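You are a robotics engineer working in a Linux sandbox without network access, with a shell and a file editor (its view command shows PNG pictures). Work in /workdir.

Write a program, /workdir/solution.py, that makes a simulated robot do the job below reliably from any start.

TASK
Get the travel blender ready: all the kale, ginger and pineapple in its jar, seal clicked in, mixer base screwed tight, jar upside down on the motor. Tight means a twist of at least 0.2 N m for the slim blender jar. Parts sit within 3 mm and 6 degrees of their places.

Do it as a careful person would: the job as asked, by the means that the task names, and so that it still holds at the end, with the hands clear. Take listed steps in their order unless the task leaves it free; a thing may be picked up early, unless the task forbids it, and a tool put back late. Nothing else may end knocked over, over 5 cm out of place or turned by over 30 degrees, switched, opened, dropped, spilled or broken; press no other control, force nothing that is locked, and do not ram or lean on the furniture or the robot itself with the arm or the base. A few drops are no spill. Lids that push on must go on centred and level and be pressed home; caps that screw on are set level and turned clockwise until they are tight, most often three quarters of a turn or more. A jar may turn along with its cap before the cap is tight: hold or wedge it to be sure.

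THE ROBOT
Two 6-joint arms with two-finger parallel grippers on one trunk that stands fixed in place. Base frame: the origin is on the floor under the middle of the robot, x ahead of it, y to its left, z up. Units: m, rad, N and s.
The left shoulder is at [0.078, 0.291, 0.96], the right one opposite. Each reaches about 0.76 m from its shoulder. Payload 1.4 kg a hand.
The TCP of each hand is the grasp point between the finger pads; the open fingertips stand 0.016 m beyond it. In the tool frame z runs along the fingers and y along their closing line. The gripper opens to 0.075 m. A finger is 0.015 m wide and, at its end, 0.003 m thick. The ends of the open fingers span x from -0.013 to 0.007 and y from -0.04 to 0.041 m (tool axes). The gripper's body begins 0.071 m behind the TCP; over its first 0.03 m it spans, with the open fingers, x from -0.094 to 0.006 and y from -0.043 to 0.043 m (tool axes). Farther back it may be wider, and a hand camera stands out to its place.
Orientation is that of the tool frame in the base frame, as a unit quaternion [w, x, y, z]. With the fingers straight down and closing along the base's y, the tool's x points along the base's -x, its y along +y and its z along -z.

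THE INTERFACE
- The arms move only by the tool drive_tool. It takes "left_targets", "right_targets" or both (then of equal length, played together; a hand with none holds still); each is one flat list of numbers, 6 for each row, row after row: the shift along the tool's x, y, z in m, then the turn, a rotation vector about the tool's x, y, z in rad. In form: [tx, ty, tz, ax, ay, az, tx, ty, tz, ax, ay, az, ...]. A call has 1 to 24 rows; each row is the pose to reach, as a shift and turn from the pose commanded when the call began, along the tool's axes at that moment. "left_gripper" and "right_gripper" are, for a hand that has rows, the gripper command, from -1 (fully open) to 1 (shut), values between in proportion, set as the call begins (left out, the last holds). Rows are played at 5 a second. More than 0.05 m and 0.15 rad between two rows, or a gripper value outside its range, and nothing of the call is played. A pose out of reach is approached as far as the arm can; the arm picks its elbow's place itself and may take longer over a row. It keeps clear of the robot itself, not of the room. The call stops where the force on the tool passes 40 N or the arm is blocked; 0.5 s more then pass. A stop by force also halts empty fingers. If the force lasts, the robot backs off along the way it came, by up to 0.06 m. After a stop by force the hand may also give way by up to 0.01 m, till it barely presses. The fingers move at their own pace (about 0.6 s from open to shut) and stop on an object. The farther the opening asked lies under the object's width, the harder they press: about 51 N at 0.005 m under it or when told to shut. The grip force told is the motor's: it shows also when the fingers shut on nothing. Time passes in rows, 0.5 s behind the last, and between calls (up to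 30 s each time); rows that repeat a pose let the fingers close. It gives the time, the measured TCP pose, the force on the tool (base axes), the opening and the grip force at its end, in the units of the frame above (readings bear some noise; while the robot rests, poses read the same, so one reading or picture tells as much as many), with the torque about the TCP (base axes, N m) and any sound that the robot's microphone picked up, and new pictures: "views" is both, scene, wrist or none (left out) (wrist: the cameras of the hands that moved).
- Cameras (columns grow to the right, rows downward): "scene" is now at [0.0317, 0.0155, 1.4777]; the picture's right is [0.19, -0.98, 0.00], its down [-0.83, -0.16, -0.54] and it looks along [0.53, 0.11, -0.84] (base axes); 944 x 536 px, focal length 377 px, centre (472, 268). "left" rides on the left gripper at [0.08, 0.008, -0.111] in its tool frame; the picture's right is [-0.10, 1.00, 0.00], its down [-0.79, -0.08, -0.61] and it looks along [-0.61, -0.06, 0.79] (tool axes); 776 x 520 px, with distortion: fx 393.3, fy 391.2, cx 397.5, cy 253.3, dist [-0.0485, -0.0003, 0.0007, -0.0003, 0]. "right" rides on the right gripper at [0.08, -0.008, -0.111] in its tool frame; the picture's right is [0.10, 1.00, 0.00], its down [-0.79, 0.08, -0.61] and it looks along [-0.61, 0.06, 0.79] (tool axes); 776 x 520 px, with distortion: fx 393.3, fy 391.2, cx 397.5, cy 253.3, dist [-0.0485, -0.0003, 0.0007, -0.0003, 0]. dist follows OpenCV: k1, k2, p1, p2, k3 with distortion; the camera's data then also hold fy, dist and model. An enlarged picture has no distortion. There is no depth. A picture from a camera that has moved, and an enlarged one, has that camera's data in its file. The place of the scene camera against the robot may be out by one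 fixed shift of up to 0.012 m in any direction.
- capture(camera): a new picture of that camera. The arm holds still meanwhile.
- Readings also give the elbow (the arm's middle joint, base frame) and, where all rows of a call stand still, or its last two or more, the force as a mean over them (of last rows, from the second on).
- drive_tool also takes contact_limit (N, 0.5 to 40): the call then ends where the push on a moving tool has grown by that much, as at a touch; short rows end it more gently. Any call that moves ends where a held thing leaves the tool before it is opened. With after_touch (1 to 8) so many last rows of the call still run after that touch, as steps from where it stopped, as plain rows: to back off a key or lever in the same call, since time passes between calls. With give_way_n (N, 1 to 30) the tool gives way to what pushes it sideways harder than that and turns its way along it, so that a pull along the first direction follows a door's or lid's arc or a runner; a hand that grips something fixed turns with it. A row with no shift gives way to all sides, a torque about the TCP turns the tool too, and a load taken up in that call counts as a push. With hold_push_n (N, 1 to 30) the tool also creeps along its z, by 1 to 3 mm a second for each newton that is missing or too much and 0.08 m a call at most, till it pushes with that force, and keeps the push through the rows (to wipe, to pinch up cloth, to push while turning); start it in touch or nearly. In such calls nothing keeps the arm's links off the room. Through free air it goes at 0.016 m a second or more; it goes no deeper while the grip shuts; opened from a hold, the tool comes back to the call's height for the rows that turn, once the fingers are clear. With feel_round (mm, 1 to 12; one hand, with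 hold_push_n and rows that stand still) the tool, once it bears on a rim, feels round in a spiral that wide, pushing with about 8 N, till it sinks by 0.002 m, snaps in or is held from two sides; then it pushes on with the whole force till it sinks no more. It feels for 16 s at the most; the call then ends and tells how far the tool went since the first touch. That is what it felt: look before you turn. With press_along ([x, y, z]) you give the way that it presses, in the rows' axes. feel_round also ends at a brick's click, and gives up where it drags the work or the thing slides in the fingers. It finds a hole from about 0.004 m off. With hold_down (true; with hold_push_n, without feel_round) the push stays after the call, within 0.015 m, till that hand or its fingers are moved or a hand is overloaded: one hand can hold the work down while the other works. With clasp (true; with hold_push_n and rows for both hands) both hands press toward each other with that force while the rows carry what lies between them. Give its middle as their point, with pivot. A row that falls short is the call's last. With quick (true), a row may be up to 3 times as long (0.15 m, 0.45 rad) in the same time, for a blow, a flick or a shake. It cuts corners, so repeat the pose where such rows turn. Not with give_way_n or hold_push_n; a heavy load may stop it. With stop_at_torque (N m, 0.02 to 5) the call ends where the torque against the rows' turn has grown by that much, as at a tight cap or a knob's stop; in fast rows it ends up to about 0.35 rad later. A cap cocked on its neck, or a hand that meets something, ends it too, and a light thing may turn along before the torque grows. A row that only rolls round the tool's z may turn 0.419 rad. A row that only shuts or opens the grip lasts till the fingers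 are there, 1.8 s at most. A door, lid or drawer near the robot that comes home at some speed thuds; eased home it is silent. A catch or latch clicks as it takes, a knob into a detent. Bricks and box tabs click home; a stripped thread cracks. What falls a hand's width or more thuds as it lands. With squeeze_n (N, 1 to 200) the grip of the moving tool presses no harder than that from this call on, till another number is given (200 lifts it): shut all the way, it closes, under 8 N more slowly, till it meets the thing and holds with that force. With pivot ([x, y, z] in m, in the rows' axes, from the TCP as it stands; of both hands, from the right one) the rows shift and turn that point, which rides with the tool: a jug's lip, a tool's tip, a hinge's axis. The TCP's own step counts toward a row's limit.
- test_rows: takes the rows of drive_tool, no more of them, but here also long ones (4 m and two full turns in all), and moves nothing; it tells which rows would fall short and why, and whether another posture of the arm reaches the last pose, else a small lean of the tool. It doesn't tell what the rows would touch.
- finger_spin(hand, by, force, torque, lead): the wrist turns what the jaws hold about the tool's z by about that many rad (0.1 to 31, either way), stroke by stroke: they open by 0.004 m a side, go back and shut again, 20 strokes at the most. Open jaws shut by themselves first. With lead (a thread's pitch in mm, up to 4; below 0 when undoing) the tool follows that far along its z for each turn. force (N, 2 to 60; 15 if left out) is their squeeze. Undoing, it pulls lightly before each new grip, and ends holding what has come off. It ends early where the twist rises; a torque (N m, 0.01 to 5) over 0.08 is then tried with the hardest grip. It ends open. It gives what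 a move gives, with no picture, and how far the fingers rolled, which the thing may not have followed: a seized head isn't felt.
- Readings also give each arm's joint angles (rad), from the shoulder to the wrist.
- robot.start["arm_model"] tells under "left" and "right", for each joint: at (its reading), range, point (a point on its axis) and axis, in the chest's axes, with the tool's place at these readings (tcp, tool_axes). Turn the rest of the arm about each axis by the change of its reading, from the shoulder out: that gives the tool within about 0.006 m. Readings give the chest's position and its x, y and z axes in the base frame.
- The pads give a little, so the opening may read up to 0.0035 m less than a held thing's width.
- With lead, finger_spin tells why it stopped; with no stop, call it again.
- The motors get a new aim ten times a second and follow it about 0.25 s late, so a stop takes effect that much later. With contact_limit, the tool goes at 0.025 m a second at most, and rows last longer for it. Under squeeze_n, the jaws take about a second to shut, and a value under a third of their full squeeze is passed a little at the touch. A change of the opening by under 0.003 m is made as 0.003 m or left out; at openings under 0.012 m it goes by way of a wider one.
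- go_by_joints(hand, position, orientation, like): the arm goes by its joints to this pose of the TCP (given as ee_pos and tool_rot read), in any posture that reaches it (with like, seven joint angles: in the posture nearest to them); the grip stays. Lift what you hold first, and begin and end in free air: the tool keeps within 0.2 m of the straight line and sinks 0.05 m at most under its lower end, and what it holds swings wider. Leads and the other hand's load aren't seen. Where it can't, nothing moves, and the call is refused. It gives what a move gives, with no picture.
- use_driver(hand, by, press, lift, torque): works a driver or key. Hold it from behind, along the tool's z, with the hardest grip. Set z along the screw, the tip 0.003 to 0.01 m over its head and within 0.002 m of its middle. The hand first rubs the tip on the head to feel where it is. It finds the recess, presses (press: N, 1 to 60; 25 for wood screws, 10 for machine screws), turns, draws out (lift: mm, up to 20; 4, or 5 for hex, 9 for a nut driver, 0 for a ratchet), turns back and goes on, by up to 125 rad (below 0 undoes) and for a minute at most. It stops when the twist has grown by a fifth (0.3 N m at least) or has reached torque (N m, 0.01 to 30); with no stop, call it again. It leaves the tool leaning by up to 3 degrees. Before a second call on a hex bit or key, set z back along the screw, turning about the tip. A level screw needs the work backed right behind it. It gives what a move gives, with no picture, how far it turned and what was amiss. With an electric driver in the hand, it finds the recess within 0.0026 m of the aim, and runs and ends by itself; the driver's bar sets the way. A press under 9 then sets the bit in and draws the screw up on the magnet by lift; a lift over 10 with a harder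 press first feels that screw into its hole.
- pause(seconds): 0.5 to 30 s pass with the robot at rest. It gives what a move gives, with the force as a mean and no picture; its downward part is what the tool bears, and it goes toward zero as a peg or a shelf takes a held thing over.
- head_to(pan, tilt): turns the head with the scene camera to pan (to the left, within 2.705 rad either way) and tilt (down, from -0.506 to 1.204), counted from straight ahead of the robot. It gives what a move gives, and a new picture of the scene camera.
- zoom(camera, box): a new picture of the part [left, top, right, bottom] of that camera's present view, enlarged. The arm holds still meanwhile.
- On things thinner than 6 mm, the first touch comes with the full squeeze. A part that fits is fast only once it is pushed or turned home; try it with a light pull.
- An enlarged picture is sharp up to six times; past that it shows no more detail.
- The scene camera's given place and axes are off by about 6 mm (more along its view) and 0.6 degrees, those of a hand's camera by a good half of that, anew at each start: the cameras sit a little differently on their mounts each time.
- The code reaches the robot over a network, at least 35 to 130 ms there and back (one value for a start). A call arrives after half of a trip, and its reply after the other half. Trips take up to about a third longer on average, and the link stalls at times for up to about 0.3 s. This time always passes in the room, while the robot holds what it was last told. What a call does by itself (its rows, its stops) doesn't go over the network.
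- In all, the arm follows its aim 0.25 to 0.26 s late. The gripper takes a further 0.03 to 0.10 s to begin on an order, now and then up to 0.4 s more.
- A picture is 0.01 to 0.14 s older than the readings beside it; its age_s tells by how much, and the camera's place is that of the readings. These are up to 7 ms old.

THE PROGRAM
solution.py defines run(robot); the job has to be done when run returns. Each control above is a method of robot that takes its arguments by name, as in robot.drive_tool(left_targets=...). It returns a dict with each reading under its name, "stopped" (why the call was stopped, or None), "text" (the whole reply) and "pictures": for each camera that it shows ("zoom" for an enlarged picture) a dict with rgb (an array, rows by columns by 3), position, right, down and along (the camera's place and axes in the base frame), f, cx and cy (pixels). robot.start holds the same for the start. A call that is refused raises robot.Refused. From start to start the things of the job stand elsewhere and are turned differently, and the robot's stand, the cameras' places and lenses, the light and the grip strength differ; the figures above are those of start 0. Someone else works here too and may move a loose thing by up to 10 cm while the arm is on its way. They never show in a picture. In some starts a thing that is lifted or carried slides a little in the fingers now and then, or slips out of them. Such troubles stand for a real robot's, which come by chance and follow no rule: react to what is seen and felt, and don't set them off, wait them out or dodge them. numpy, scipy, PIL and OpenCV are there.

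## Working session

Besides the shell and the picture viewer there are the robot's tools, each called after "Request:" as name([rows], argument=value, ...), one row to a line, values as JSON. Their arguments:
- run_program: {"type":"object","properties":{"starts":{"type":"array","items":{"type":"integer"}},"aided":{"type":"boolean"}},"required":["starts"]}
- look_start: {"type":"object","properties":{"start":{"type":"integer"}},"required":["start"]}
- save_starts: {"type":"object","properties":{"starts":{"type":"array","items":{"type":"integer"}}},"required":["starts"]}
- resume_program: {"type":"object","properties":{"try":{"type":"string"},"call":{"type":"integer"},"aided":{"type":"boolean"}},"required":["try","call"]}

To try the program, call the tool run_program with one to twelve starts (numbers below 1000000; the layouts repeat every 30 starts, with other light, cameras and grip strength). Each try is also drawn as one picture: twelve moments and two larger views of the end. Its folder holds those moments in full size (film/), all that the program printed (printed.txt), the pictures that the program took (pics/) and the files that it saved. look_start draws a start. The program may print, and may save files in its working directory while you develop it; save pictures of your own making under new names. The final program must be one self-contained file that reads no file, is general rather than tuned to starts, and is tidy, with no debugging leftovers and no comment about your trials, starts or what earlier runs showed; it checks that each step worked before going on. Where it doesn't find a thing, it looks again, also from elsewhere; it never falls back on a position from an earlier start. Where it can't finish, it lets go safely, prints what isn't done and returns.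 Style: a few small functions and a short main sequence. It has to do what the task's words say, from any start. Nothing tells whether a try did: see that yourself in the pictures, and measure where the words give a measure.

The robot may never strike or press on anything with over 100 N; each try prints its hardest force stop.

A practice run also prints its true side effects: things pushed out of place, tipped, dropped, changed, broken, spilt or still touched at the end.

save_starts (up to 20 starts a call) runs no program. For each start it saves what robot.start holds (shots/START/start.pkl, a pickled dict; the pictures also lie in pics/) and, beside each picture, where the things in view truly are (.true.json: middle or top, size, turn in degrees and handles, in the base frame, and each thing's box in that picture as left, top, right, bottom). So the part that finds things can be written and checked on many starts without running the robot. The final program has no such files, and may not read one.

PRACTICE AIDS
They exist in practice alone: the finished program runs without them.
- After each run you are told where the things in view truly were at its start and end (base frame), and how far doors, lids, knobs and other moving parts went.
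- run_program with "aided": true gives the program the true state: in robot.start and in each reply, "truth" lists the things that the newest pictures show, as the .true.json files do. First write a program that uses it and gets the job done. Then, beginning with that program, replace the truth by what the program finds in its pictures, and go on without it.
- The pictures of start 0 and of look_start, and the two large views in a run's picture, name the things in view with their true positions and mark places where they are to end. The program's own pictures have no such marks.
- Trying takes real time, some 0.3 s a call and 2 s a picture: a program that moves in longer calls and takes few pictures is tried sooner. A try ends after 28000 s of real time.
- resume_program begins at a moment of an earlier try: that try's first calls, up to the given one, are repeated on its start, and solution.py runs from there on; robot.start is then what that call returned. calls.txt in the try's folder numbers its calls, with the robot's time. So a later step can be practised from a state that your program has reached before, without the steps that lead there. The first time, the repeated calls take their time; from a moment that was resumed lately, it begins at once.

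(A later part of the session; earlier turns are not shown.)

```bash
cd /workdir/dev && cat p9_steps.py; cat build.sh; cat trial.py; cat harness.py; cat ed.py
```

```text
# ---------------------------------------------------------------- the steps of the job

HOLDER, TURNER = "right", "left"
BASE_HOLD = shift(z=0.008)
ON_JAR = shift(z=BLENDER_H) @ FLIP
STROKE = 1.6


def best_drop(rig, hand):
    """The pose of the tool that holds a piece just over the jar's mouth."""
    def rate(heading, slant, height):
        G = shift(*rig.the("jar").at) @ hold("kale", heading, slant, JAR_H + height, 0)[0]
        return rig.comfort(hand, [G, LIFT @ G], GRIPS["kale"].opening) * (1.2 - 15 * height - 0.15 * slant), G

    return choose(rate, ANY_TURN, (0, 0.9), (0.012, 0.022))


def screwing(rig, spots, limit, turn, *way):
    """The comfort of screwing at the spots, the grasps that hold the jar and the poses at which the strokes begin."""
    holds, firsts = shift(*spots.T) @ hold("jar", *way)[0], shift(*spots.T) @ spin(turn) @ ON_JAR @ BASE_HOLD
    strokes = [firsts @ spin(angle) for angle in np.linspace(0, STROKE, 4)] + [LIFT @ firsts, LIFT @ firsts @ spin(STROKE)]
    ignore = [*rig.all("jar", "base", *FOOD), *rig.held.values()]
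    comfort = rig.comfort(HOLDER, [holds, holds @ BACK], FULL_OPENING, ignore, limit=np.minimum(limit, rig.ease(TURNER, strokes)))
    return rig.comfort(TURNER, strokes, FULL_OPENING, ignore, rig.calibration.joints(HOLDER, holds)[0], comfort), holds, firsts


def bring_jar(rig):
    """Stands the jar where both hands can work at it."""
    jar = rig.the("jar")

    def rate(x, y, *rest):
        spots, limit = footing(rig, jar, x, y)
        limit = np.minimum(limit, (0.66 - norm(vector(x - 0.06, abs(y) + 0.3, 0))) / 0.03)
        return screwing(rig, spots, limit, *rest)[0], spots

    relocate(rig, jar, *insist(choose(rate, *WORK_AREA, ANY_TURN, *ways_to_hold("jar")), "stand the jar"))
    rig.brought = True
    survey(rig)


def next_piece(rig):
    """A piece of food that is easy to take or else the easiest, with the hand and the grasp for it."""
    choices = []
    for hand, piece in sorted(product(SIDE, rig.all(*FOOD)), key=lambda pair: norm(pair[1].at - [0.1, 0.3 * SIDE[pair[0]], TABLE])):
        choices.append((*best_grasp(rig, hand, piece), hand, piece))
        if choices[-1][0] > 0.8:
            break
    return insist(max(choices, key=lambda choice: choice[0]), "take the food")


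def put_in(rig):
    """Drops a piece of food into the jar."""
    jar = rig.the("jar")
    G, hand, piece = next_piece(rig)
    (drop,) = insist(best_drop(rig, hand), "reach over the jar")
    take(rig, hand, piece, G)
    rig.travel(hand, LIFT @ drop)
    drop = confirm(rig, hand, jar) @ drop
    rig.move(hand, drop, 0.6, within=0.0012)
    let_go(rig, hand, inv(drop) @ LIFT @ drop)
    rig.expected[piece.kind] -= 1


def fill_jar(rig):
    if not rig.brought or min(best_drop(rig, hand)[0] for hand in SIDE) < 0.3:
        bring_jar(rig)
    while rig.all(*FOOD):
        put_in(rig)
    for _, view in zip(range(3), viewpoints(rig)):
        for kind in FOOD:
            sight(rig, view, kind, 3)
    while rig.all(*FOOD):
        put_in(rig)


def over_base(at, heading, slant, height, behind=0.0):
    """The pose of the tool with the lowest corners of the fingertips so high over the rim of a base that stands there."""
    return shift(*(at + BASE_H * UP).T) @ spin(heading) @ pose(aim(0, slant), vector(-behind, 0, height)) @ shift(x=-0.005 * (slant > 0), z=-0.016)


def sealing(rig, at, limit, heading, side):
    """How well the hand can sweep over the rim in two directions and press into the bore; and these directions."""
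    across = heading + np.sign(side) * np.pi / 2
    stages = [over_base(at, way, 0, height) for way in (heading, across) for height in (0, 0.04)] + [over_base(at, heading, 0.22, -0.014, 0.007)]
    return rig.comfort(HOLDER, stages, 0.07, rig.all("base"), limit=limit), heading, across


def bring_base(rig):
    """Stands the base where the seal can be pressed in, unless it does already."""
    base = rig.the("base")

    def rate(x, y, *rest):
        spots, limit = footing(rig, base, x, y)
        return sealing(rig, spots, limit, *rest)[0], spots

    if choose(partial(sealing, rig, base.at, 1.0), ANY_TURN, (-1, 1))[0] < 0.4:
        relocate(rig, base, *insist(choose(rate, *WORK_AREA, ANY_TURN, (-1, 1)), "stand the base"))


def lay_seal(rig):
    """Takes the ring by its wall and lets it go on the rim of the base."""
    ring, base = rig.the("ring"), rig.the("base")

    def rate(hand, turn, heading, slant, height, roll):
        (H, liking), (settled, _) = hold("ring", heading, slant, height, roll), hold("ring", heading, slant, height, roll * 1e-6)
        here, there = ring.T @ H, shift(*base.at) @ shift(z=BASE_H + 0.002) @ spin(turn) @ settled
        return rig.comfort(hand, [here, here @ BACK, there, LIFT @ there], GRIPS["ring"].opening, [ring, base, *rig.all("rest")]) * liking, here, there

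    hand, here, there = insist(either_hand(rate, ANY_TURN, *ways_to_hold("ring")), "move the ring")
    grasp(rig, hand, ring, here)
    rig.move(hand, rig.tool(hand) @ shift(z=-0.04), 0.6)
    rig.travel(hand, LIFT @ there)
    G = confirm(rig, hand, base) @ there
    G = shift(*(base.at - (G @ ring.T)[:3, 3])[:2]) @ G
    rig.move(hand, shift(z=0.006) @ G, 0.5, within=0.001)
    rig.move(hand, G, 0.4, within=0.001)
    rig.held[hand], rig.expected["ring"] = None, 0
    rig.grip(hand, 0.014)
    rig.move(hand, LIFT @ G, 0.5)


def sweep_rim(rig, base, heading):
    """Shuts the fingers just over the rim, so that a ring that hangs on it drops in."""
    rig.move(HOLDER, over_base(base.at, heading, 0, 0.02), opening=0.072)
    for height in np.arange(0.0005, 0.008, 0.0015):
        rig.move(HOLDER, over_base(base.at, heading, 0, height), 0.5, within=0.0008)
        passed = rig.grip(HOLDER, 0.049, 5) < 0.056
        rig.grip(HOLDER, 0.068)
        if passed:
            break
    rig.move(HOLDER, over_base(base.at, heading, 0, 0.025))


def press_seal(rig):
    base = rig.the("base")
    heading, across = insist(choose(partial(sealing, rig, base.at, 1.0), ANY_TURN, (-1, 1)), "press the seal in")
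    park(rig, TURNER)
    rig.travel(HOLDER, over_base(base.at, across, 0, 0.04))
    confirm(rig, HOLDER, base)
    sweep_rim(rig, base, across)
    sweep_rim(rig, base, heading)
    rig.move(HOLDER, over_base(base.at, heading, 0.22, 0.03, 0.007), opening=0.041)
    confirm(rig, HOLDER, base)
    rig.move(HOLDER, over_base(base.at, heading, 0.22, 0.002, 0.007), 0.5, within=0.0007)
    rig.heard = ""
    for force in (10, 16, 22):
        if "snap" not in rig.heard:
            rig.press(HOLDER, force, 14)
    rig.grip(HOLDER, 0.0378)
    rig.move(HOLDER, over_base(base.at, heading, 0.22, 0.04, 0.007), 0.5)
    if "snap" not in rig.heard:
        raise Failed("the seal did not click")


def fit_seal(rig):
    bring_base(rig)
    if rig.all("ring"):
        lay_seal(rig)
    press_seal(rig)


def turn_base_over(rig):
    """Brings the base into the turning hand with its mouth away from the palm."""
    base = rig.the("base")
    take(rig, HOLDER, base, *insist(best_grasp(rig, HOLDER, base), "take the base"))
    hand_over(rig, HOLDER, BASE_HOLD)


def stroke(rig, **options):
    """Turns the base clockwise; gives the angle, and whether the twist ended the turn."""
    before = rig.tool(TURNER)
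    q = rig.calibration.joints(TURNER, before @ spin(np.linspace(0, STROKE, 21)[1:]))[0]
    reply = rig.rows(TURNER, inv(chain(TURNER, rig.q(TURNER))[-1]) @ chain(TURNER, q)[-1], stop_at_torque=0.35, **options)
    return -offset(rig.tool(TURNER), before)[2], bool(reply["stopped"])


def screw_base(rig):
    turn_base_over(rig)
    jar, base = rig.the("jar"), rig.held[TURNER]
    spot = jar.at.copy()
    steady, first = insist(choose(partial(screwing, rig, spot, 1.0), ANY_TURN, *ways_to_hold("jar")), "screw the base on")
    grasp(rig, HOLDER, jar, steady)

    def seat():
        return shift(*((rig.tool(HOLDER) @ jar.T)[:3, 3] - spot)[:2]) @ first

    G = seat() @ inv(BASE_HOLD)
    G = G @ spin(bearing((BASE_HOLD @ base.T)[:3, 0])) @ inv(base.T)
    rig.travel(TURNER, shift(z=0.045) @ G)
    rig.move(TURNER, shift(z=0.02) @ G, 0.5, within=0.0007)
    rig.press(TURNER, 4, 12)
    print("on", (rig.tool(TURNER)[:3, 3] - G[:3, 3]) * 1000)
    total, stops = 0, 0
    for count in range(12):
        angle, stopped = stroke(rig, **({"hold_push_n": 4} if count == 0 else {}))
        total, stops = total + angle, (stops + 1) * stopped
        print("stroke", angle, stopped, rig.state[TURNER + "_wrist_torque"], rig.state[HOLDER + "_wrist_torque"])
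        rig.grip(TURNER, FULL_OPENING)
        rig.move(TURNER, shift(z=0.032) @ rig.tool(TURNER))
        if stops > 1 and angle < 0.5:
            break
        rig.move(TURNER, shift(z=0.03) @ seat(), within=0.002)
        rig.move(TURNER, seat(), 0.6, within=0.0015)
        rig.grip(TURNER, 0, 30)
    rig.held[TURNER] = None
    rig.expected = {"motor": 1, "blender": 1}
    park(rig, TURNER)
    rig.held[HOLDER] = Thing("blender", jar.T)
    leave(rig, HOLDER)


def mount(rig):
    blender, motor = rig.the("blender"), rig.the("motor")
    goal = shift(*motor.at) @ shift(z=MOTOR_H - WELL_DEPTH) @ ON_JAR

    def rate(hand, heading, slant):
        H = pose(aim(heading, slant - np.pi), vector(0, 0, 0.022)) @ shift(z=-0.002)
        G = goal @ H
        return rig.comfort(hand, [G, G @ BACK, shift(z=0.06) @ G], FULL_OPENING, [blender]) * (1 - 0.2 * abs(slant - 0.4)), G, H

    hand, G, new_hold = insist(either_hand(rate, ANY_TURN, (0, 1.2)), "reach over the motor")
    take(rig, OTHER[hand], blender, *insist(best_grasp(rig, OTHER[hand], blender), "take the jar"))
    hand_over(rig, OTHER[hand], new_hold)
    rig.travel(hand, shift(z=0.06) @ G)
    blender = rig.held[hand]
    goal = confirm(rig, hand, motor) @ goal
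    G = goal @ spin(bearing((inv(goal) @ G @ blender.T)[:3, 0])) @ inv(blender.T)
    rig.move(hand, shift(z=0.032) @ G, 0.5, within=0.001)
    rig.press(hand, 5, 14)
    print("in", (rig.tool(hand)[:3, 3] - G[:3, 3]) * 1000)
    let_go(rig, hand)
    park(rig)


def attempt(rig, step):
    """Does a step, beginning anew with free hands and a fresh look whenever something goes wrong."""
    for _ in range(6):
        try:
            free_hands(rig)
            survey(rig)
            return step(rig)
        except Failed as failure:
            print(f"{step.__name__}: {failure}")
    raise Failed("gave up")


def run(robot):
    rig = Rig(robot)
    rig.brought = False
    calibrate(rig)
    for step in (fill_jar, fit_seal, screw_base, mount):
        attempt(rig, step)
#!/bin/bash
cd /workdir/dev
for f in p[0-9]_*.py; do cat $f; echo; done | sed -e :a -e '/^\n*$/{$d;N;ba' -e '}' > lib.py
"""runs lib with tracing; long log in log.txt, crops in sheet*.png, views in views.pkl"""
from harness import *
import harness,data,traceback,builtins,resource
LOG=[None]; RIG=[None]; DEPTH=[0]
def log(*a):
    if LOG[0] is None: LOG[0]=open('log.txt','w',buffering=1)
    r=RIG[0]; builtins.print('[%3d %3.0fs]'%(r.robot.n,r.state['time']) if r and r.robot else '',' '*DEPTH[0],*a,file=LOG[0])
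harness.print=log
def both(*a): log(*a); builtins.print(*a)
lib.print=both if os.environ.get('LOUD') else log
def short(a):
    if isinstance(a,Thing): return '%s@%s'%(a.kind,a.at.round(3))
    if isinstance(a,str): return a
    if isinstance(a,np.ndarray) and a.shape==(4,4): return 'T%s z%s'%(a[:3,3].round(3),a[:3,2].round(2))
    return ''
def traced(name,after=None):
    f=getattr(lib,name)
    def g(*a,**k):
        log(name,*filter(None,map(short,a)),k or ''); DEPTH[0]+=1
        try: r=f(*a,**k)
        except Failed as e:
            if not hasattr(e,'told'): e.told=1; both('  !',name,'call',RIG[0].robot.n,e)
            raise
        finally: DEPTH[0]-=1
        if after: after(r,*a)
        return r
    setattr(lib,name,g)
CROPS=[]; VIEWS=[]
def keep(label,v,kind,T,score=0):
    rig=RIG[0]; im=data.crop(v,kind,T,200); cv2.putText(im,'%d %s %.2f'%(rig.robot.n,label,score),(3,14),0,0.45,(255,0,255),1); CROPS.append(im)
    ims=CROPS+[0*im]*(-len(CROPS)%8)
    for k in range(0,len(ims),40):
        if k+40>=len(CROPS): put('crops%d'%(k//40),np.vstack([np.hstack(ims[i:i+8]) for i in range(k,min(k+40,len(ims)),8)]))
    pickle.dump(dict(label=label,n=rig.robot.n,kind=kind,T=T,png=cv2.imencode('.png',v.rgb)[1],cam=v.T,f=v.f,centre=v.centre,dist=v.dist,wood=v.wood,truth=getattr(rig.robot,'last_truth',None),
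                     tools={h:rig.tool(h) for h in SIDE},open={h:rig.opening(h) for h in SIDE}),open('views.pkl','ab'))
FIT=lib.fit
def fit(views,shape,T,spread,*a,**k):
    s,T2=FIT(views,shape,T,spread,*a,**k); caller=sys._getframe(1)
    while caller.f_code.co_name.startswith(('<','measure')): caller=caller.f_back
    if caller.f_code.co_name!='search':
        kind=[k for k in SHAPES if SHAPES[k] is shape][0]; log('fit',kind,'%.2f'%s,'moved',(offset(T2,T)*[57,57,57,1000,1000,1000]).round(1),error(kind,T2))
        for v in views: keep(caller.f_code.co_name[:7],v,kind,T2,s)
    return s,T2
def error(kind,T):
    rig=RIG[0]; c=[np.array(u['centre']) for u in getattr(rig.robot,'last_truth',[]) if KEY.get(kind,'?') in u['name']]
    return 'err %s'%((min(((apply(T,[0,0,SIZES['jar' if kind=='blender' else kind][1]/2])-p) for p in c),key=norm))*1000-getattr(rig,'off',0)).round(0) if c else ''
def peek(rig,hand,label):
    """development only: the held thing against the truth"""
    t=rig.held[hand]; p=rig.do('capture',camera=hand)['pictures'][hand]; v=View(p,rig.calibration.camera(hand,rig.q(hand)),rig.wood[hand]); T=rig.tool(hand)@t.T
    keep(label,v,t.kind,T); log('in hand',t.kind,error(t.kind,T),'open',rig.opening(hand),rig.state[hand+'_finger_force'])
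def surveyed(r,rig):
    if rig.robot.seen and not hasattr(rig,'off'):
        truth=list(rig.robot.seen.values()); rig.off=np.median([min(((t.at+t.height/2*UP-np.array(u['centre'])) for u in truth if KEY[t.kind] in u['name']),key=norm) for t in rig.things if t.kind in KEY],0)*1000
        checkpoint(rig,'cal',truth=truth)
    log('things',' '.join(short(t) for t in rig.things))
def instrument(peeks=True):
    lib.fit=fit
    ins=lib.insist
    def insist(c,what): log('plan',what,'%.2f'%c[0]); return ins(c,what)
    lib.insist=insist
    for n in NAMES:
        if hasattr(lib,n): traced(n,AFTER.get(n) if peeks or n=='survey' else None)
    for n in STEPS: traced(n,lambda r,rig,n=n:checkpoint(rig,n))
    def check_neighbours(rig,views,thing,f=lib.check_neighbours):
        log('near',' '.join('%s(%s)'%(o.kind[:3],','.join('%.2f'%(contrast(v,SHAPES[o.kind],o.T,o.T[None],0.003)[0]/SURE[o.kind]) if in_view(rig,v,o) else '-' for v in views)) for o in rig.all(*SURE) if o is not thing))
        return f(rig,views,thing)
    lib.check_neighbours=check_neighbours
    lg=lib.let_go
    def let_go(rig,hand,*a):
        if peeks and rig.held[hand] and rig.held[hand] not in rig.things: peek(rig,hand,'release')
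        return lg(rig,hand,*a)
    lib.let_go=let_go
NAMES='survey put_down free_hands grasp take leave set_down relocate hand_over bring_jar put_in bring_base lay_seal sweep_rim press_seal turn_base_over close_on recover'.split()
STEPS='fill_jar fit_seal screw_base mount'.split()
AFTER=dict(survey=surveyed,take=lambda r,rig,hand,*a:peek(rig,hand,'taken'),hand_over=lambda r,rig,giver,*a:peek(rig,OTHER[giver],'handed'),
           sweep_rim=lambda r,rig,base,*a:(keep('swept',lib.look(rig,'right'),'base',base.T),tell(rig,'seal','mixer')),
           lay_seal=lambda r,rig:(keep('laid',lib.close_up(rig,rig.the('base')),'base',rig.the('base').T),tell(rig,'seal','mixer')))
def trial(robot,resume=None,steps=None,peeks=True):
    instrument(peeks); R=lib.Rig
    try:
        if resume:
            RIG[0]=rig=restore(robot,resume)[0]
            for s in steps: attempt(rig,getattr(lib,s)) if isinstance(s,str) else s(rig)
        else:
            def make(robot): RIG[0]=R(robot); return RIG[0]
            lib.Rig=make; R.__qualname__='Rig0'; lib.Rig0=R; lib.run(Logged(robot))
    except Exception as e:
        log(traceback.format_exc()); both('ENDED',repr(e),[f.name for f in traceback.extract_tb(e.__traceback__) if f.name not in('g','trial')])
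    both('cpu %.0f rss %d MB'%(time.process_time(),resource.getrusage(0).ru_maxrss/1000))
"""Development harness: logging, checkpoints."""
import sys,os,pickle,time
os.environ['OMP_NUM_THREADS']='1'; os.environ['OPENBLAS_NUM_THREADS']='1'
import lib
from lib import *
cv2.setNumThreads(1)
np.set_printoptions(precision=4,suppress=True,linewidth=200)
class Logged:
    def __init__(s,robot,n=0): s._r=robot; s.n=n; s.start=robot.start; s.Refused=robot.Refused; s.truth={}; s.verbose=False; s.seen={}
    def __getattr__(s,name):
        f=getattr(s._r,name)
        def g(**k):
            r=f(**k); s.n+=1
            for t in r.get('truth',[]): s.truth[t['name']]=t
            if r.get('truth'):
                s.last_truth=r['truth']; s.seen.update({(t['name'],tuple(t['centre'])):t for t in r['truth']})
            if notes(r) or r.get('stopped'): print('  [%d]'%s.n,name,{a:b for a,b in k.items() if 'targets' not in a},'->',r.get('stopped'),notes(r))
            return r
        return g
def notes(r): return ' | '.join(l for l in r['text'].split('\n') if not l.startswith(('left_','right_','time:','chest','head pan','left joints allow','right joints allow','taken')) and 'of its own' not in l)[:400]
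def checkpoint(rig,name,**extra):
    robot=rig.robot; maps=rig.head.maps,rig.head.channels; rig.robot=None; rig.head.maps={}; rig.head.channels=None; rig.state.pop('pictures',None)
    pickle.dump((rig,robot.n,extra),open(name+'.pkl','wb')); rig.robot=robot; rig.head.maps,rig.head.channels=maps
    print('CHECKPOINT',name,'call',robot.n)
def restore(robot,path):
    lib.Rig0=getattr(lib,'Rig0',lib.Rig); rig,n,extra=pickle.load(open(path,'rb')); h=rig.head
    rig.head=View(dict(rgb=h.rgb,f=h.f[0],cx=h.centre[0]+.5,cy=h.centre[1]+.5),h.T)
    rig.heard=getattr(rig,'heard','')
    if not hasattr(rig,'expected'): rig.expected={'motor':1,'jar':1,'base':1,'ring':1,**FOOD}; rig.doubted=[]; rig.room=Room(rig.head)
    if robot: rig.robot=Logged(robot,n); rig.state.update(robot.start)
    return rig,extra
def headzoom(rig,P,r):
    w=rig.head; f0=rig.lens['f']; c=np.array([rig.lens['cx'],rig.lens['cy']])
    X=apply(inv(w.T),np.array(P,float)); u,v=X[:2]/X[2]*f0+c; s=max(f0*r/X[2],536/12)
    p=rig.do('zoom',camera='scene',box=[int(u-s*944/536),int(v-s),int(u+s*944/536),int(v+s)])['pictures']['zoom']
    return View(p,w.T,w.wood)
def spheres_on(rig,v,hands=SIDE):
    im=np.clip(v.rgb*1.6,0,255).astype(np.uint8)
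    for h in hands:
        for p,r in zip(*rig.spheres(h,rig.q(h))):
            z=apply(inv(v.T),p)[2]
            if z>0.05: cv2.circle(im,tuple(np.int32(v.project(p).clip(-9999,9999))),int(r*v.f[0]/z),(255,0,255),1)
    return im
def put(name,im): cv2.imwrite(name+'.png',im[...,::-1])
def thing(rig,kind): return [t for t in rig.things if t.kind==kind][0]
def wristzoom(rig,hand,P,r):
    T=rig.calibration.camera(hand,rig.q(hand)); X=apply(inv(T),np.array(P,float)); u,v=X[:2]/X[2]*392+(397,253); s=max(392*r/X[2],44)
    u=np.clip(u,s*1.5,776-s*1.5); v=np.clip(v,s,520-s)
    p=rig.do('zoom',camera=hand,box=[int(u-s*1.49),int(v-s),int(u+s*1.49),int(v+s)])['pictures']['zoom']
    N=chain(hand,rig.q(hand))[-1]@rig.calibration.mounts[hand]
    return View(p,T@inv(N)@camera_pose(p),rig.wood[hand])
SHOTS=[]
def shot(v,label='',gain=1.4,w=520):
    im=v if isinstance(v,np.ndarray) else v.rgb
    im=cv2.resize(np.clip(im*float(gain),0,255).astype(np.uint8),(w,int(w*im.shape[0]/im.shape[1])),interpolation=cv2.INTER_AREA); im=np.pad(im,((0,max(0,int(w*0.675)-im.shape[0])),(0,0),(0,0)))[:int(w*0.675)]
    cv2.putText(im,'%d %s'%(len(SHOTS),label),(4,16),0,0.55,(255,0,255),2); SHOTS.append(im)
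    ims=SHOTS+[0*im]*(-len(SHOTS)%3)
    for k in range(0,len(ims),12): put('sheet%d'%(k//12),np.vstack([np.hstack(ims[i:i+3]) for i in range(k,min(k+12,len(ims)),3)]))
def tell(rig,*names):
    for n in names:
        for k,t in rig.robot.truth.items():
            if n in k: print('    truth',k,t['centre'],t['size'],'yaw',t['yaw'],'tilt',t['tilt'],t['foot_top_z'])
def status(rig,hand,label=''):
    s=rig.state; T=rig.tool(hand)
    print(label,'[%d] t=%.0f'%(rig.robot.n,s['time']),hand,T[:3,3].round(4),'open',s[hand+'_opening'],'ff',s[hand+'_finger_force'],'F',s[hand+'_force'],'M',s[hand+'_wrist_torque'])
def heading_to(hand,p): return bearing(np.array(p)-[0.06,0.3*SIDE[hand],0])
def track(rig,hand,label=''):
    """true blender pose against the model"""
    rig.do('capture',camera='scene'); rig.do('capture',camera=hand); t=rig.robot.truth; a,j=np.array(t['small mixer base']['centre']),np.array(t['slim blender jar']['centre'])
    b=rig.held[hand]; B=rig.tool(hand)@b.T; ax=unit(j-a); R=rig.tool(hand)[:3,:3]
    print(label,'[%d] t=%.0f'%(rig.robot.n,rig.state['time']),'jar-model in blender frame',(B[:3,:3].T@(j-apply(B,[0,0,BLENDER_H-JAR_H/2]))*1000).round(1),'tool: jar',(apply(inv(rig.tool(hand)),j)*1000).round(1),'axis',(R.T@ax).round(3),'model',b.T[:3,2].round(3),'down',(-R[2]).round(2),'open',rig.opening(hand),rig.state[hand+'_finger_force'])
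KEY={'kale':'kale','ginger':'nub','pineapple':'pineapple','ring':'seal','base':'mixer','jar':'jar','motor':'motor','blender':'jar'}
def true_things(rig):
    """all things from the newest scene + wrist pictures"""
    return rig.robot.last_truth
def compare(rig,truth):
    out=[]
    for t in rig.things:
        c=[np.array(u['centre']) for u in truth if KEY.get(t.kind,'?') in u['name']]
        if c: d=min(((t.at+t.height/2*UP-p) for p in c),key=norm); out.append((t.kind,d*1000))
    m=np.median([d for _,d in out],0); print('offset',m.round(1),' '.join('%s(%.0f,%.0f)'%(k[:3],*(d-m)[:2]) for k,d in out))
def sub(f,a,b,n=1):
    s=open(f).read(); assert s.count(a)>=1,(f,a); open(f,'w').write(s.replace(a,b) if n==0 else s.replace(a,b,n))
def cut(f,a,b,new):
    s=open(f).read(); i=s.index(a); j=s.index(b,i) if b else len(s); open(f,'w').write(s[:i]+new+s[j:])
```

```bash
cd /workdir/dev && mkdir -p bak && cp p*.py bak/ && grep -h -E "stroke|\] +on |\] +in " ../runs/034_start13{0,2,6}/log.txt | cut -c1-150; cat fake.py dry.sh lg.sh
```

```text
[ 58 103s]     in hand jar err [-1. -1.  1.] open 0.0591 36.4
[ 83 152s]    in hand kale err [1. 0. 0.] open 0.0263 5.9
[ 90 161s]    in hand kale err [ 2.  5. -1.] open 0.0263 5.6
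[104 182s]    in hand pineapple err [-2.  2.  1.] open 0.023 5.3
[112 190s]    in hand pineapple err [ 0.  1. -1.] open 0.023 4.9
[124 210s]    in hand pineapple err [-1. -1.  1.] open 0.023 3.0
[130 217s]    in hand pineapple err [ 2.  1. -0.] open 0.023 3.5
[140 230s]    in hand kale err [-2. -1.  1.] open 0.0258 5.7
[146 239s]    in hand kale err [-1.  1. -1.] open 0.0258 6.6
[161 262s]    in hand ginger err [-2.  4.  2.] open 0.0204 7.9
[167 272s]    in hand ginger err [-3. -1.  0.] open 0.0204 8.2
[180 294s]    in hand pineapple err [-1. -0.  0.] open 0.023 5.7
[186 301s]    in hand pineapple err [-4.  2. -2.] open 0.023 6.0
[199 321s]    in hand kale err [ 1.  2. -0.] open 0.0272 3.8
[205 328s]    in hand kale err [ 2. -0.  2.] open 0.0272 3.8
[301 462s]    in hand base err [-2.  0. -0.] open 0.0591 26.3
[312 482s]     in hand base err [-2.  2.  1.] open 0.0591 25.8
[316 488s]    in hand base err [-1.  1.  1.] open 0.0591 29.9
[330 514s]   on [-0.394  0.714  2.709]
[331 518s]   stroke 1.5829938952161844 False [0.31, 0.11, 0.06] [-0.18, -0.06, -0.08]
[337 532s]   stroke 1.5859763449015627 False [0.19, -0.03, 0.09] [-0.18, 0.08, -0.05]
[344 547s]   stroke 1.5900129134386025 False [-0.03, 0.07, 0.09] [0.04, -0.03, -0.03]
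[351 562s]   stroke 1.5490089799455258 True [-0.08, 0.01, -0.01] [0.09, -0.04, 0.02]
[357 573s]   stroke 0.014987186593355323 True [-0.05, 0.02, -0.05] [0.11, 0.0, 0.05]
[380 605s]   in hand blender err [-1.  1.  2.] open 0.0585 39.5
[388 620s]    in hand blender err [-4. -2.  3.] open 0.0585 40.0
[393 632s]   in hand blender err [-3. -1.  1.] open 0.0591 39.7
[399 642s]   in [ 2.707 -0.28  -2.292]
[400 642s]   in hand blender err [ 3. -1. -2.] open 0.0591 40.0
[ 58 104s]     in hand jar err [-1.  1.  2.] open 0.058 35.9
[ 80 136s]    in hand pineapple err [-0. -0. -0.] open 0.0229 4.7
[ 86 143s]    in hand pineapple err [2. 0. 0.] open 0.0229 4.2
[ 97 156s]    in hand ginger err [-3. -3.  0.] open 0.0223 2.9
[103 162s]    in hand ginger err [-1. -2. -1.] open 0.0223 3.2
[118 185s]    in hand pineapple err [-0.  1.  1.] open 0.0229 4.3
[126 193s]    in hand pineapple err [0. 0. 4.] open 0.0229 4.2
[137 211s]    in hand kale err [ 1. -2. -1.] open 0.0254 8.1
[142 219s]    in hand kale err [ 1.  2. -2.] open 0.0254 7.6
[153 237s]    in hand kale err [ 1.  2. -0.] open 0.0264 3.2
[161 245s]    in hand kale err [2. 1. 1.] open 0.0264 3.3
[173 260s]    in hand kale err [ 2. -1.  2.] open 0.0248 6.3
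[179 268s]    in hand kale err [1. 1. 3.] open 0.0248 6.1
[193 288s]    in hand pineapple err [-1. -0.  2.] open 0.0226 6.9
[199 295s]    in hand pineapple err [-1.  1.  2.] open 0.0226 6.5
[332 490s]    in hand base err [-2. -1.  0.] open 0.0592 30.5
[341 505s]     in hand base err [-0. -0. -1.] open 0.0592 30.9
[345 511s]    in hand base err [ 0. -0. -1.] open 0.0592 30.2
[360 536s]   on [ 0.069 -1.175  1.515]
[361 540s]   stroke 1.4070507422491647 True [-0.27, -0.16, -0.24] [0.33, 0.16, 0.23]
[368 552s]   stroke 0.3539905837719245 True [-0.12, -0.06, 0.02] [0.16, 0.06, 0.0]
[394 584s]   in hand blender err [-2. -6.  7.] open 0.0589 40.3
[404 601s]    in hand blender err [  1. -10.   4.] open 0.0589 40.1
[409 612s]   in hand blender err [ 1. -8.  1.] open 0.0598 40.0
[417 624s]   in [ 1.386 -2.359 12.985]
[418 624s]   in hand blender err [ 0. -4. -8.] open 0.0595 39.7
[ 61  99s]     in hand jar err [11.  2. -0.] open 0.058 36.0
[ 82 128s]    in hand pineapple err [-0.  1.  1.] open 0.0229 4.8
[ 87 134s]    in hand pineapple err [-1.  0.  2.] open 0.0229 4.4
[ 97 145s]    in hand kale err [-0.  1.  0.] open 0.0258 4.2
[104 152s]    in hand kale err [ 2.  2. -1.] open 0.0258 4.3
[115 164s]    in hand pineapple err [1. 1. 1.] open 0.0226 4.7
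[121 169s]    in hand pineapple err [0. 1. 2.] open 0.0226 4.3
[133 188s]    in hand pineapple err [-1. -0. -0.] open 0.0226 7.3
[139 194s]    in hand pineapple err [ 2. -0. -1.] open 0.0226 7.2
[151 213s]    in hand kale err [1. 1. 2.] open 0.0258 4.8
[157 220s]    in hand kale err [ 1.  1. -1.] open 0.0258 4.8
[169 238s]    in hand ginger err [-3.  3.  0.] open 0.0197 5.9
[174 244s]    in hand ginger err [ 0. -3. -1.] open 0.0191 3.2
[189 260s]    in hand kale err [ 0. -1.  2.] open 0.0244 6.3
[194 267s]    in hand kale err [-1.  1.  0.] open 0.0244 6.0
[315 434s]    in hand base err [-0. -0.  2.] open 0.0594 26.3
[323 448s]     in hand base err [ 1.  0. -0.] open 0.0594 26.1
[327 454s]    in hand base err [1. 1. 1.] open 0.0592 30.3
[340 477s]   on [1.855 1.838 2.946]
[341 482s]   stroke 1.593991246682806 False [0.17, 0.13, 0.09] [-0.21, -0.11, -0.04]
[348 496s]   stroke 1.48612392133193 True [-0.05, 0.03, 0.03] [0.09, -0.07, -0.01]
[356 511s]   stroke 1.4940995357145608 True [-0.07, 0.2, 0.07] [0.09, -0.27, -0.09]
[363 525s]   stroke 1.4989930032464558 True [0.09, -0.07, -0.09] [-0.18, 0.0, 0.13]
[370 536s]   stroke 0.2869784332193052 True [0.04, -0.05, -0.05] [-0.09, -0.07, 0.03]
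[396 570s]   in hand blender err [-15.  -0.  11.] open 0.058 40.7
[407 586s]    in hand blender err [ -5. -12.  13.] open 0.058 40.8
[412 596s]   in hand blender err [ -7. -12.   5.] open 0.0603 38.8
[418 606s]   in [1.393 0.301 7.234]
[419 606s]   in hand blender err [ -4.   0. -13.] open 0.06 36.8
"""kinematic dry run of the planning"""
from harness import *
import glob,traceback
class Fake:
    def __init__(s,rig): s.rig=rig; s.n=0; s.t=0; s.start={}; s.low=[]
    def drive_tool(s,**k):
        rig=s.rig; h='left' if 'left_targets' in k else 'right'; r=np.reshape(k[h+'_targets'],(-1,6)); s.n+=1; s.t+=0.2*len(r)+0.65
        assert len(r)<=24
        P=pose(rot(r[:,3:]),r[:,:3]); d=norm(offset(P,np.r_[np.eye(4)[None],P[:-1]]).reshape(-1,2,3)); assert (d<[0.15,0.05]).all(),d
        q,m=joints(h,chain(h,rig.q(h))[-1]@P[-1]); out={h+'_joint angles':np.insert(q,2,0),'stopped':None}
        if h+'_gripper' in k:
            o=(1-k[h+'_gripper'])/2*0.075; out[h+'_opening']=o if o>0 else {4.5:0.022,12:0.005}.get(k.get('squeeze_n'),0.059)
        if 'hold_push_n' in k: out['heard']='snap'
        if 'stop_at_torque' in k:
            s.strokes=getattr(s,'strokes',0)+1
            if s.strokes>4: out.update({'stopped':'torque',h+'_joint angles':rig.state[h+'_joint angles']})
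        return out
def dry(run,steps=None,verbose=False):
    rig,e=restore(None,run+'/cal.pkl'); rig.robot=Fake(rig); log=[]
    lib.look=lib.close_up=lambda *a:None
    lib.confirm=lambda *a:np.eye(4)
    def viewpoints(rig): park(rig); return []
    lib.viewpoints=viewpoints
    def survey(rig,**w): park(rig)
    lib.survey=survey
    def insist(c,what):
        log.append('%s %.2f'%(what,c[0])); return INSIST(c,what)
    lib.insist=insist
    t=time.process_time()
    for step in steps or (fill_jar,fit_seal,screw_base,mount):
        try: step(rig)
        except Failed as e: log.append('FAILED %s: %s'%(step.__name__,e)); log.append(str([f.name for f in traceback.extract_tb(e.__traceback__)][1:])); break
        if step is fill_jar: log.append('jar at %s'%rig.the('jar').at.round(2))
        if step is fit_seal: log.append('base at %s'%rig.the('base').at.round(2))
    food=[float(l.split()[-1].strip('!')) for l in log if l.startswith(('take the food','reach over the jar'))]
    print(int(run.split('start')[1])%30,'cpu %.0f t %.0f'%(time.process_time()-t,rig.robot.t),'food %.2f |'%min(food+[9]),' | '.join(l.replace('the ','') for l in log if not l.startswith(('take the food','reach over the jar'))),flush=True)
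    return rig
INSIST=lib.insist
CALS={int(r.split('start')[1].split('/')[0])%30:r[:-8] for r in sorted(glob.glob('/workdir/runs/*/cal.pkl')) if int(r.split('/')[3][:3])>=32}
if __name__=='__main__':
    lib.print=lambda *a:None
    for k in [int(a) for a in sys.argv[1:]] or sorted(CALS): dry(CALS[k])
#!/bin/bash
cd /workdir/dev; ./build.sh; a=(); b=(); i=0; for k in "$@"; do if ((i%2)); then b+=($k); else a+=($k); fi; ((i++)); done
python3 fake.py ${a[@]} > /tmp/a.txt 2>&1 & if ((${#b[@]})); then python3 fake.py ${b[@]} > /tmp/b.txt 2>&1; else : > /tmp/b.txt; fi; wait; cat /tmp/a.txt /tmp/b.txt | sort -n -s
#!/bin/bash
# lg.sh run from to : log lines between two call numbers
awk -v a=$2 -v b=${3:-9999} '/^\[/{n=substr($0,2,index($0,"]")); split(n,p," "); c=p[1]+0; if(c>=a&&c<=b) print}' /workdir/runs/$1/log.txt | grep -v "${4:- near }" | sed 's/the commanded pose is now the measured one//g; s/  */ /g; s/stopped in row [0-9]* ([a-z]* hand): [a-z ]*; *$//' | cut -c1-${W:-170}
```

```bash
cd /workdir && ls runs | tail -20; cat runs/036*/printed.txt | head -60; cat dev/data.py | head -60
```

```text
032_start95
032_start96
032_start97
032_start98
032_start99
033_start100
033_start101
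033_start103
033_start105
034_start130
034_start131
034_start132
034_start133
034_start134
034_start135
034_start136
034_start137
034_start138
035_start133
036_start131
rest [ 0.  0. -0.  0.  0.  0.] 1.897 M [-0.06, 0.05, -0.1] [0.06, -0.01, 0.01] F [1.1, 0.3, 1.1] [-0.3, -1.4, -0.2] snap
0 [ 0.001  0.003  0.014 -0.148  0.555 -0.56 ] 1.881 M [-0.01, 0.01, 0.3] [0.0, 0.03, -0.25] F [-0.9, -0.6, -0.1] [-0.3, -0.5, 0.3] snap
1 [-0.003  0.004  0.035  1.353 -0.656 -0.35 ] 1.859 M [0.04, 0.18, 0.57] [-0.12, -0.12, -0.49] F [1.0, -1.2, 0.3] [-1.0, 0.4, 0.8] snap
2 [-0.007  0.001  0.063  2.326 -1.926 -0.353] 1.831 M [0.04, 0.18, 0.72] [-0.12, -0.15, -0.67] F [-1.4, -1.0, 0.4] [-1.0, 0.7, -0.1] snap
3 [-0.005  0.001  0.11   3.678 -1.899 -0.439] 1.782 M [0.03, 0.05, 0.79] [-0.15, -0.05, -0.75] F [-1.0, -1.0, -0.1] [-0.5, 1.5, -0.4] snap
4 [-0.006 -0.002  0.136  4.929 -1.883 -0.623] 1.754 M [0.09, 0.11, 1.0] [-0.18, -0.15, -0.93] F [-0.3, -1.8, 1.0] [-1.0, 1.9, -0.3] snap
5 [-0.006 -0.005  0.169  5.696 -2.449 -0.67 ] 1.721 M [0.09, 0.07, 1.13] [-0.18, -0.15, -1.08] F [-0.8, -2.3, -0.7] [-1.1, 2.5, 0.3] snap
[('small mixer base', 145.0, [0.368, 0.135, 0.912]), ('slim blender jar', 145.0, [0.369, 0.135, 0.83])]
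import pickle,glob,sys,time
from lib import *
np.set_printoptions(precision=3,suppress=True,linewidth=200)
RUNS=sorted(glob.glob('/workdir/runs/011_start*'))
def load(run):
    d=pickle.load(open(run+'/survey.pkl','rb'))
    d['things']=list({(t['name'],tuple(t['centre'])):t for t in d['truth'] if 'mailer' not in t['name']}.values())
    return d
def save(name,ims,cols=None,labels=None):
    ims=[np.clip(i,0,255).astype(np.uint8) for i in ims]; ims=[np.dstack([i]*3) if i.ndim==2 else i for i in ims]
    H=max(i.shape[0] for i in ims); W=max(i.shape[1] for i in ims); cols=cols or len(ims)
    out=np.zeros((H*-(-len(ims)//cols),W*cols,3),np.uint8)
    for k,i in enumerate(ims):
        i=np.ascontiguousarray(i)
        if labels: cv2.putText(i,str(labels[k]),(3,14),0,0.5,(255,0,255),1)
        out[k//cols*H:k//cols*H+i.shape[0],k%cols*W:k%cols*W+i.shape[1]]=i
    cv2.imwrite('/workdir/pics/%s.png'%name,out[...,::-1])
def draw(v,im,kind,T,col=(255,0,255),shape=None):
    for cloud,_,_ in shape or SHAPES[kind]:
        P=apply(T,outline(cloud,apply(inv(T),v.T[:3,3]),60)[0])
        for p in v.project(P): cv2.circle(im,tuple(np.int32(np.clip(p,-999,9999)*16)),8,col,-1,cv2.LINE_AA,4)
def drawbox(v,im,b,col=(0,255,255)):
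    T=inv(b[0]); C=np.mgrid[-1:2:2,-1:2:2,-1:2:2].reshape(3,-1).T*b[1]
    for i in range(8):
        for j in range(i):
            if bin(i^j).count('1')==1:
                P=apply(T,np.linspace(C[i],C[j],200)); P=P[(P-v.T[:3,3])@v.T[:3,2]>0.1]
                if len(P): cv2.polylines(im,[np.int32(v.project(P))],False,col,2)
def mounts(start): return {h:inv(chain(h,np.delete(start[h+'_joint angles'],2))[-1])@camera_pose(start['pictures'][h]) for h in SIDE}
KEY={'kale':'kale','ginger':'nub','pineapple':'pineapple','ring':'seal','base':'mixer','jar':'jar','motor':'motor'}
def crop(v,kind,T,size=260,shape=None,name=None,r=None):
    import copy
    sh=shape or SHAPES[kind]; uv=v.project(apply(T,np.concatenate([c for c,_,_ in sh]))); c=(uv.min(0)+uv.max(0))/2; r=r or (uv.max(0)-uv.min(0)).max()*0.56+6; k=size/2/r
    src=v.rgb if name is None else np.dstack([np.clip(np.nan_to_num(v.map(name))*(170 if name not in('haze',) else 40)+(0 if name!='haze' else 50),0,255).astype(np.uint8)]*3)
    M=np.c_[k*np.eye(2),size/2-k*c]; im=np.clip(cv2.warpAffine(src,M,(size,size),flags=cv2.INTER_CUBIC)*1.5,0,255).astype(np.uint8)
    w=copy.copy(v); w.f=v.f*k; w.centre=v.centre*k+M[:,2]; draw(w,im,kind,T,shape=sh); return im
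def calibrated(run):
    d=load(run); cal,Ts=pickle.load(open(run+'/cal.pkl','rb')); head=View(stitch([d['wide']]+d['tiles']),cal.head())
    return d,cal,head,[View(p,cal.matched_camera(h,*m) if m else cal.camera(h,q),head.wood) for (h,q,p),(_,_,m) in zip(d['views'],Ts)]
```

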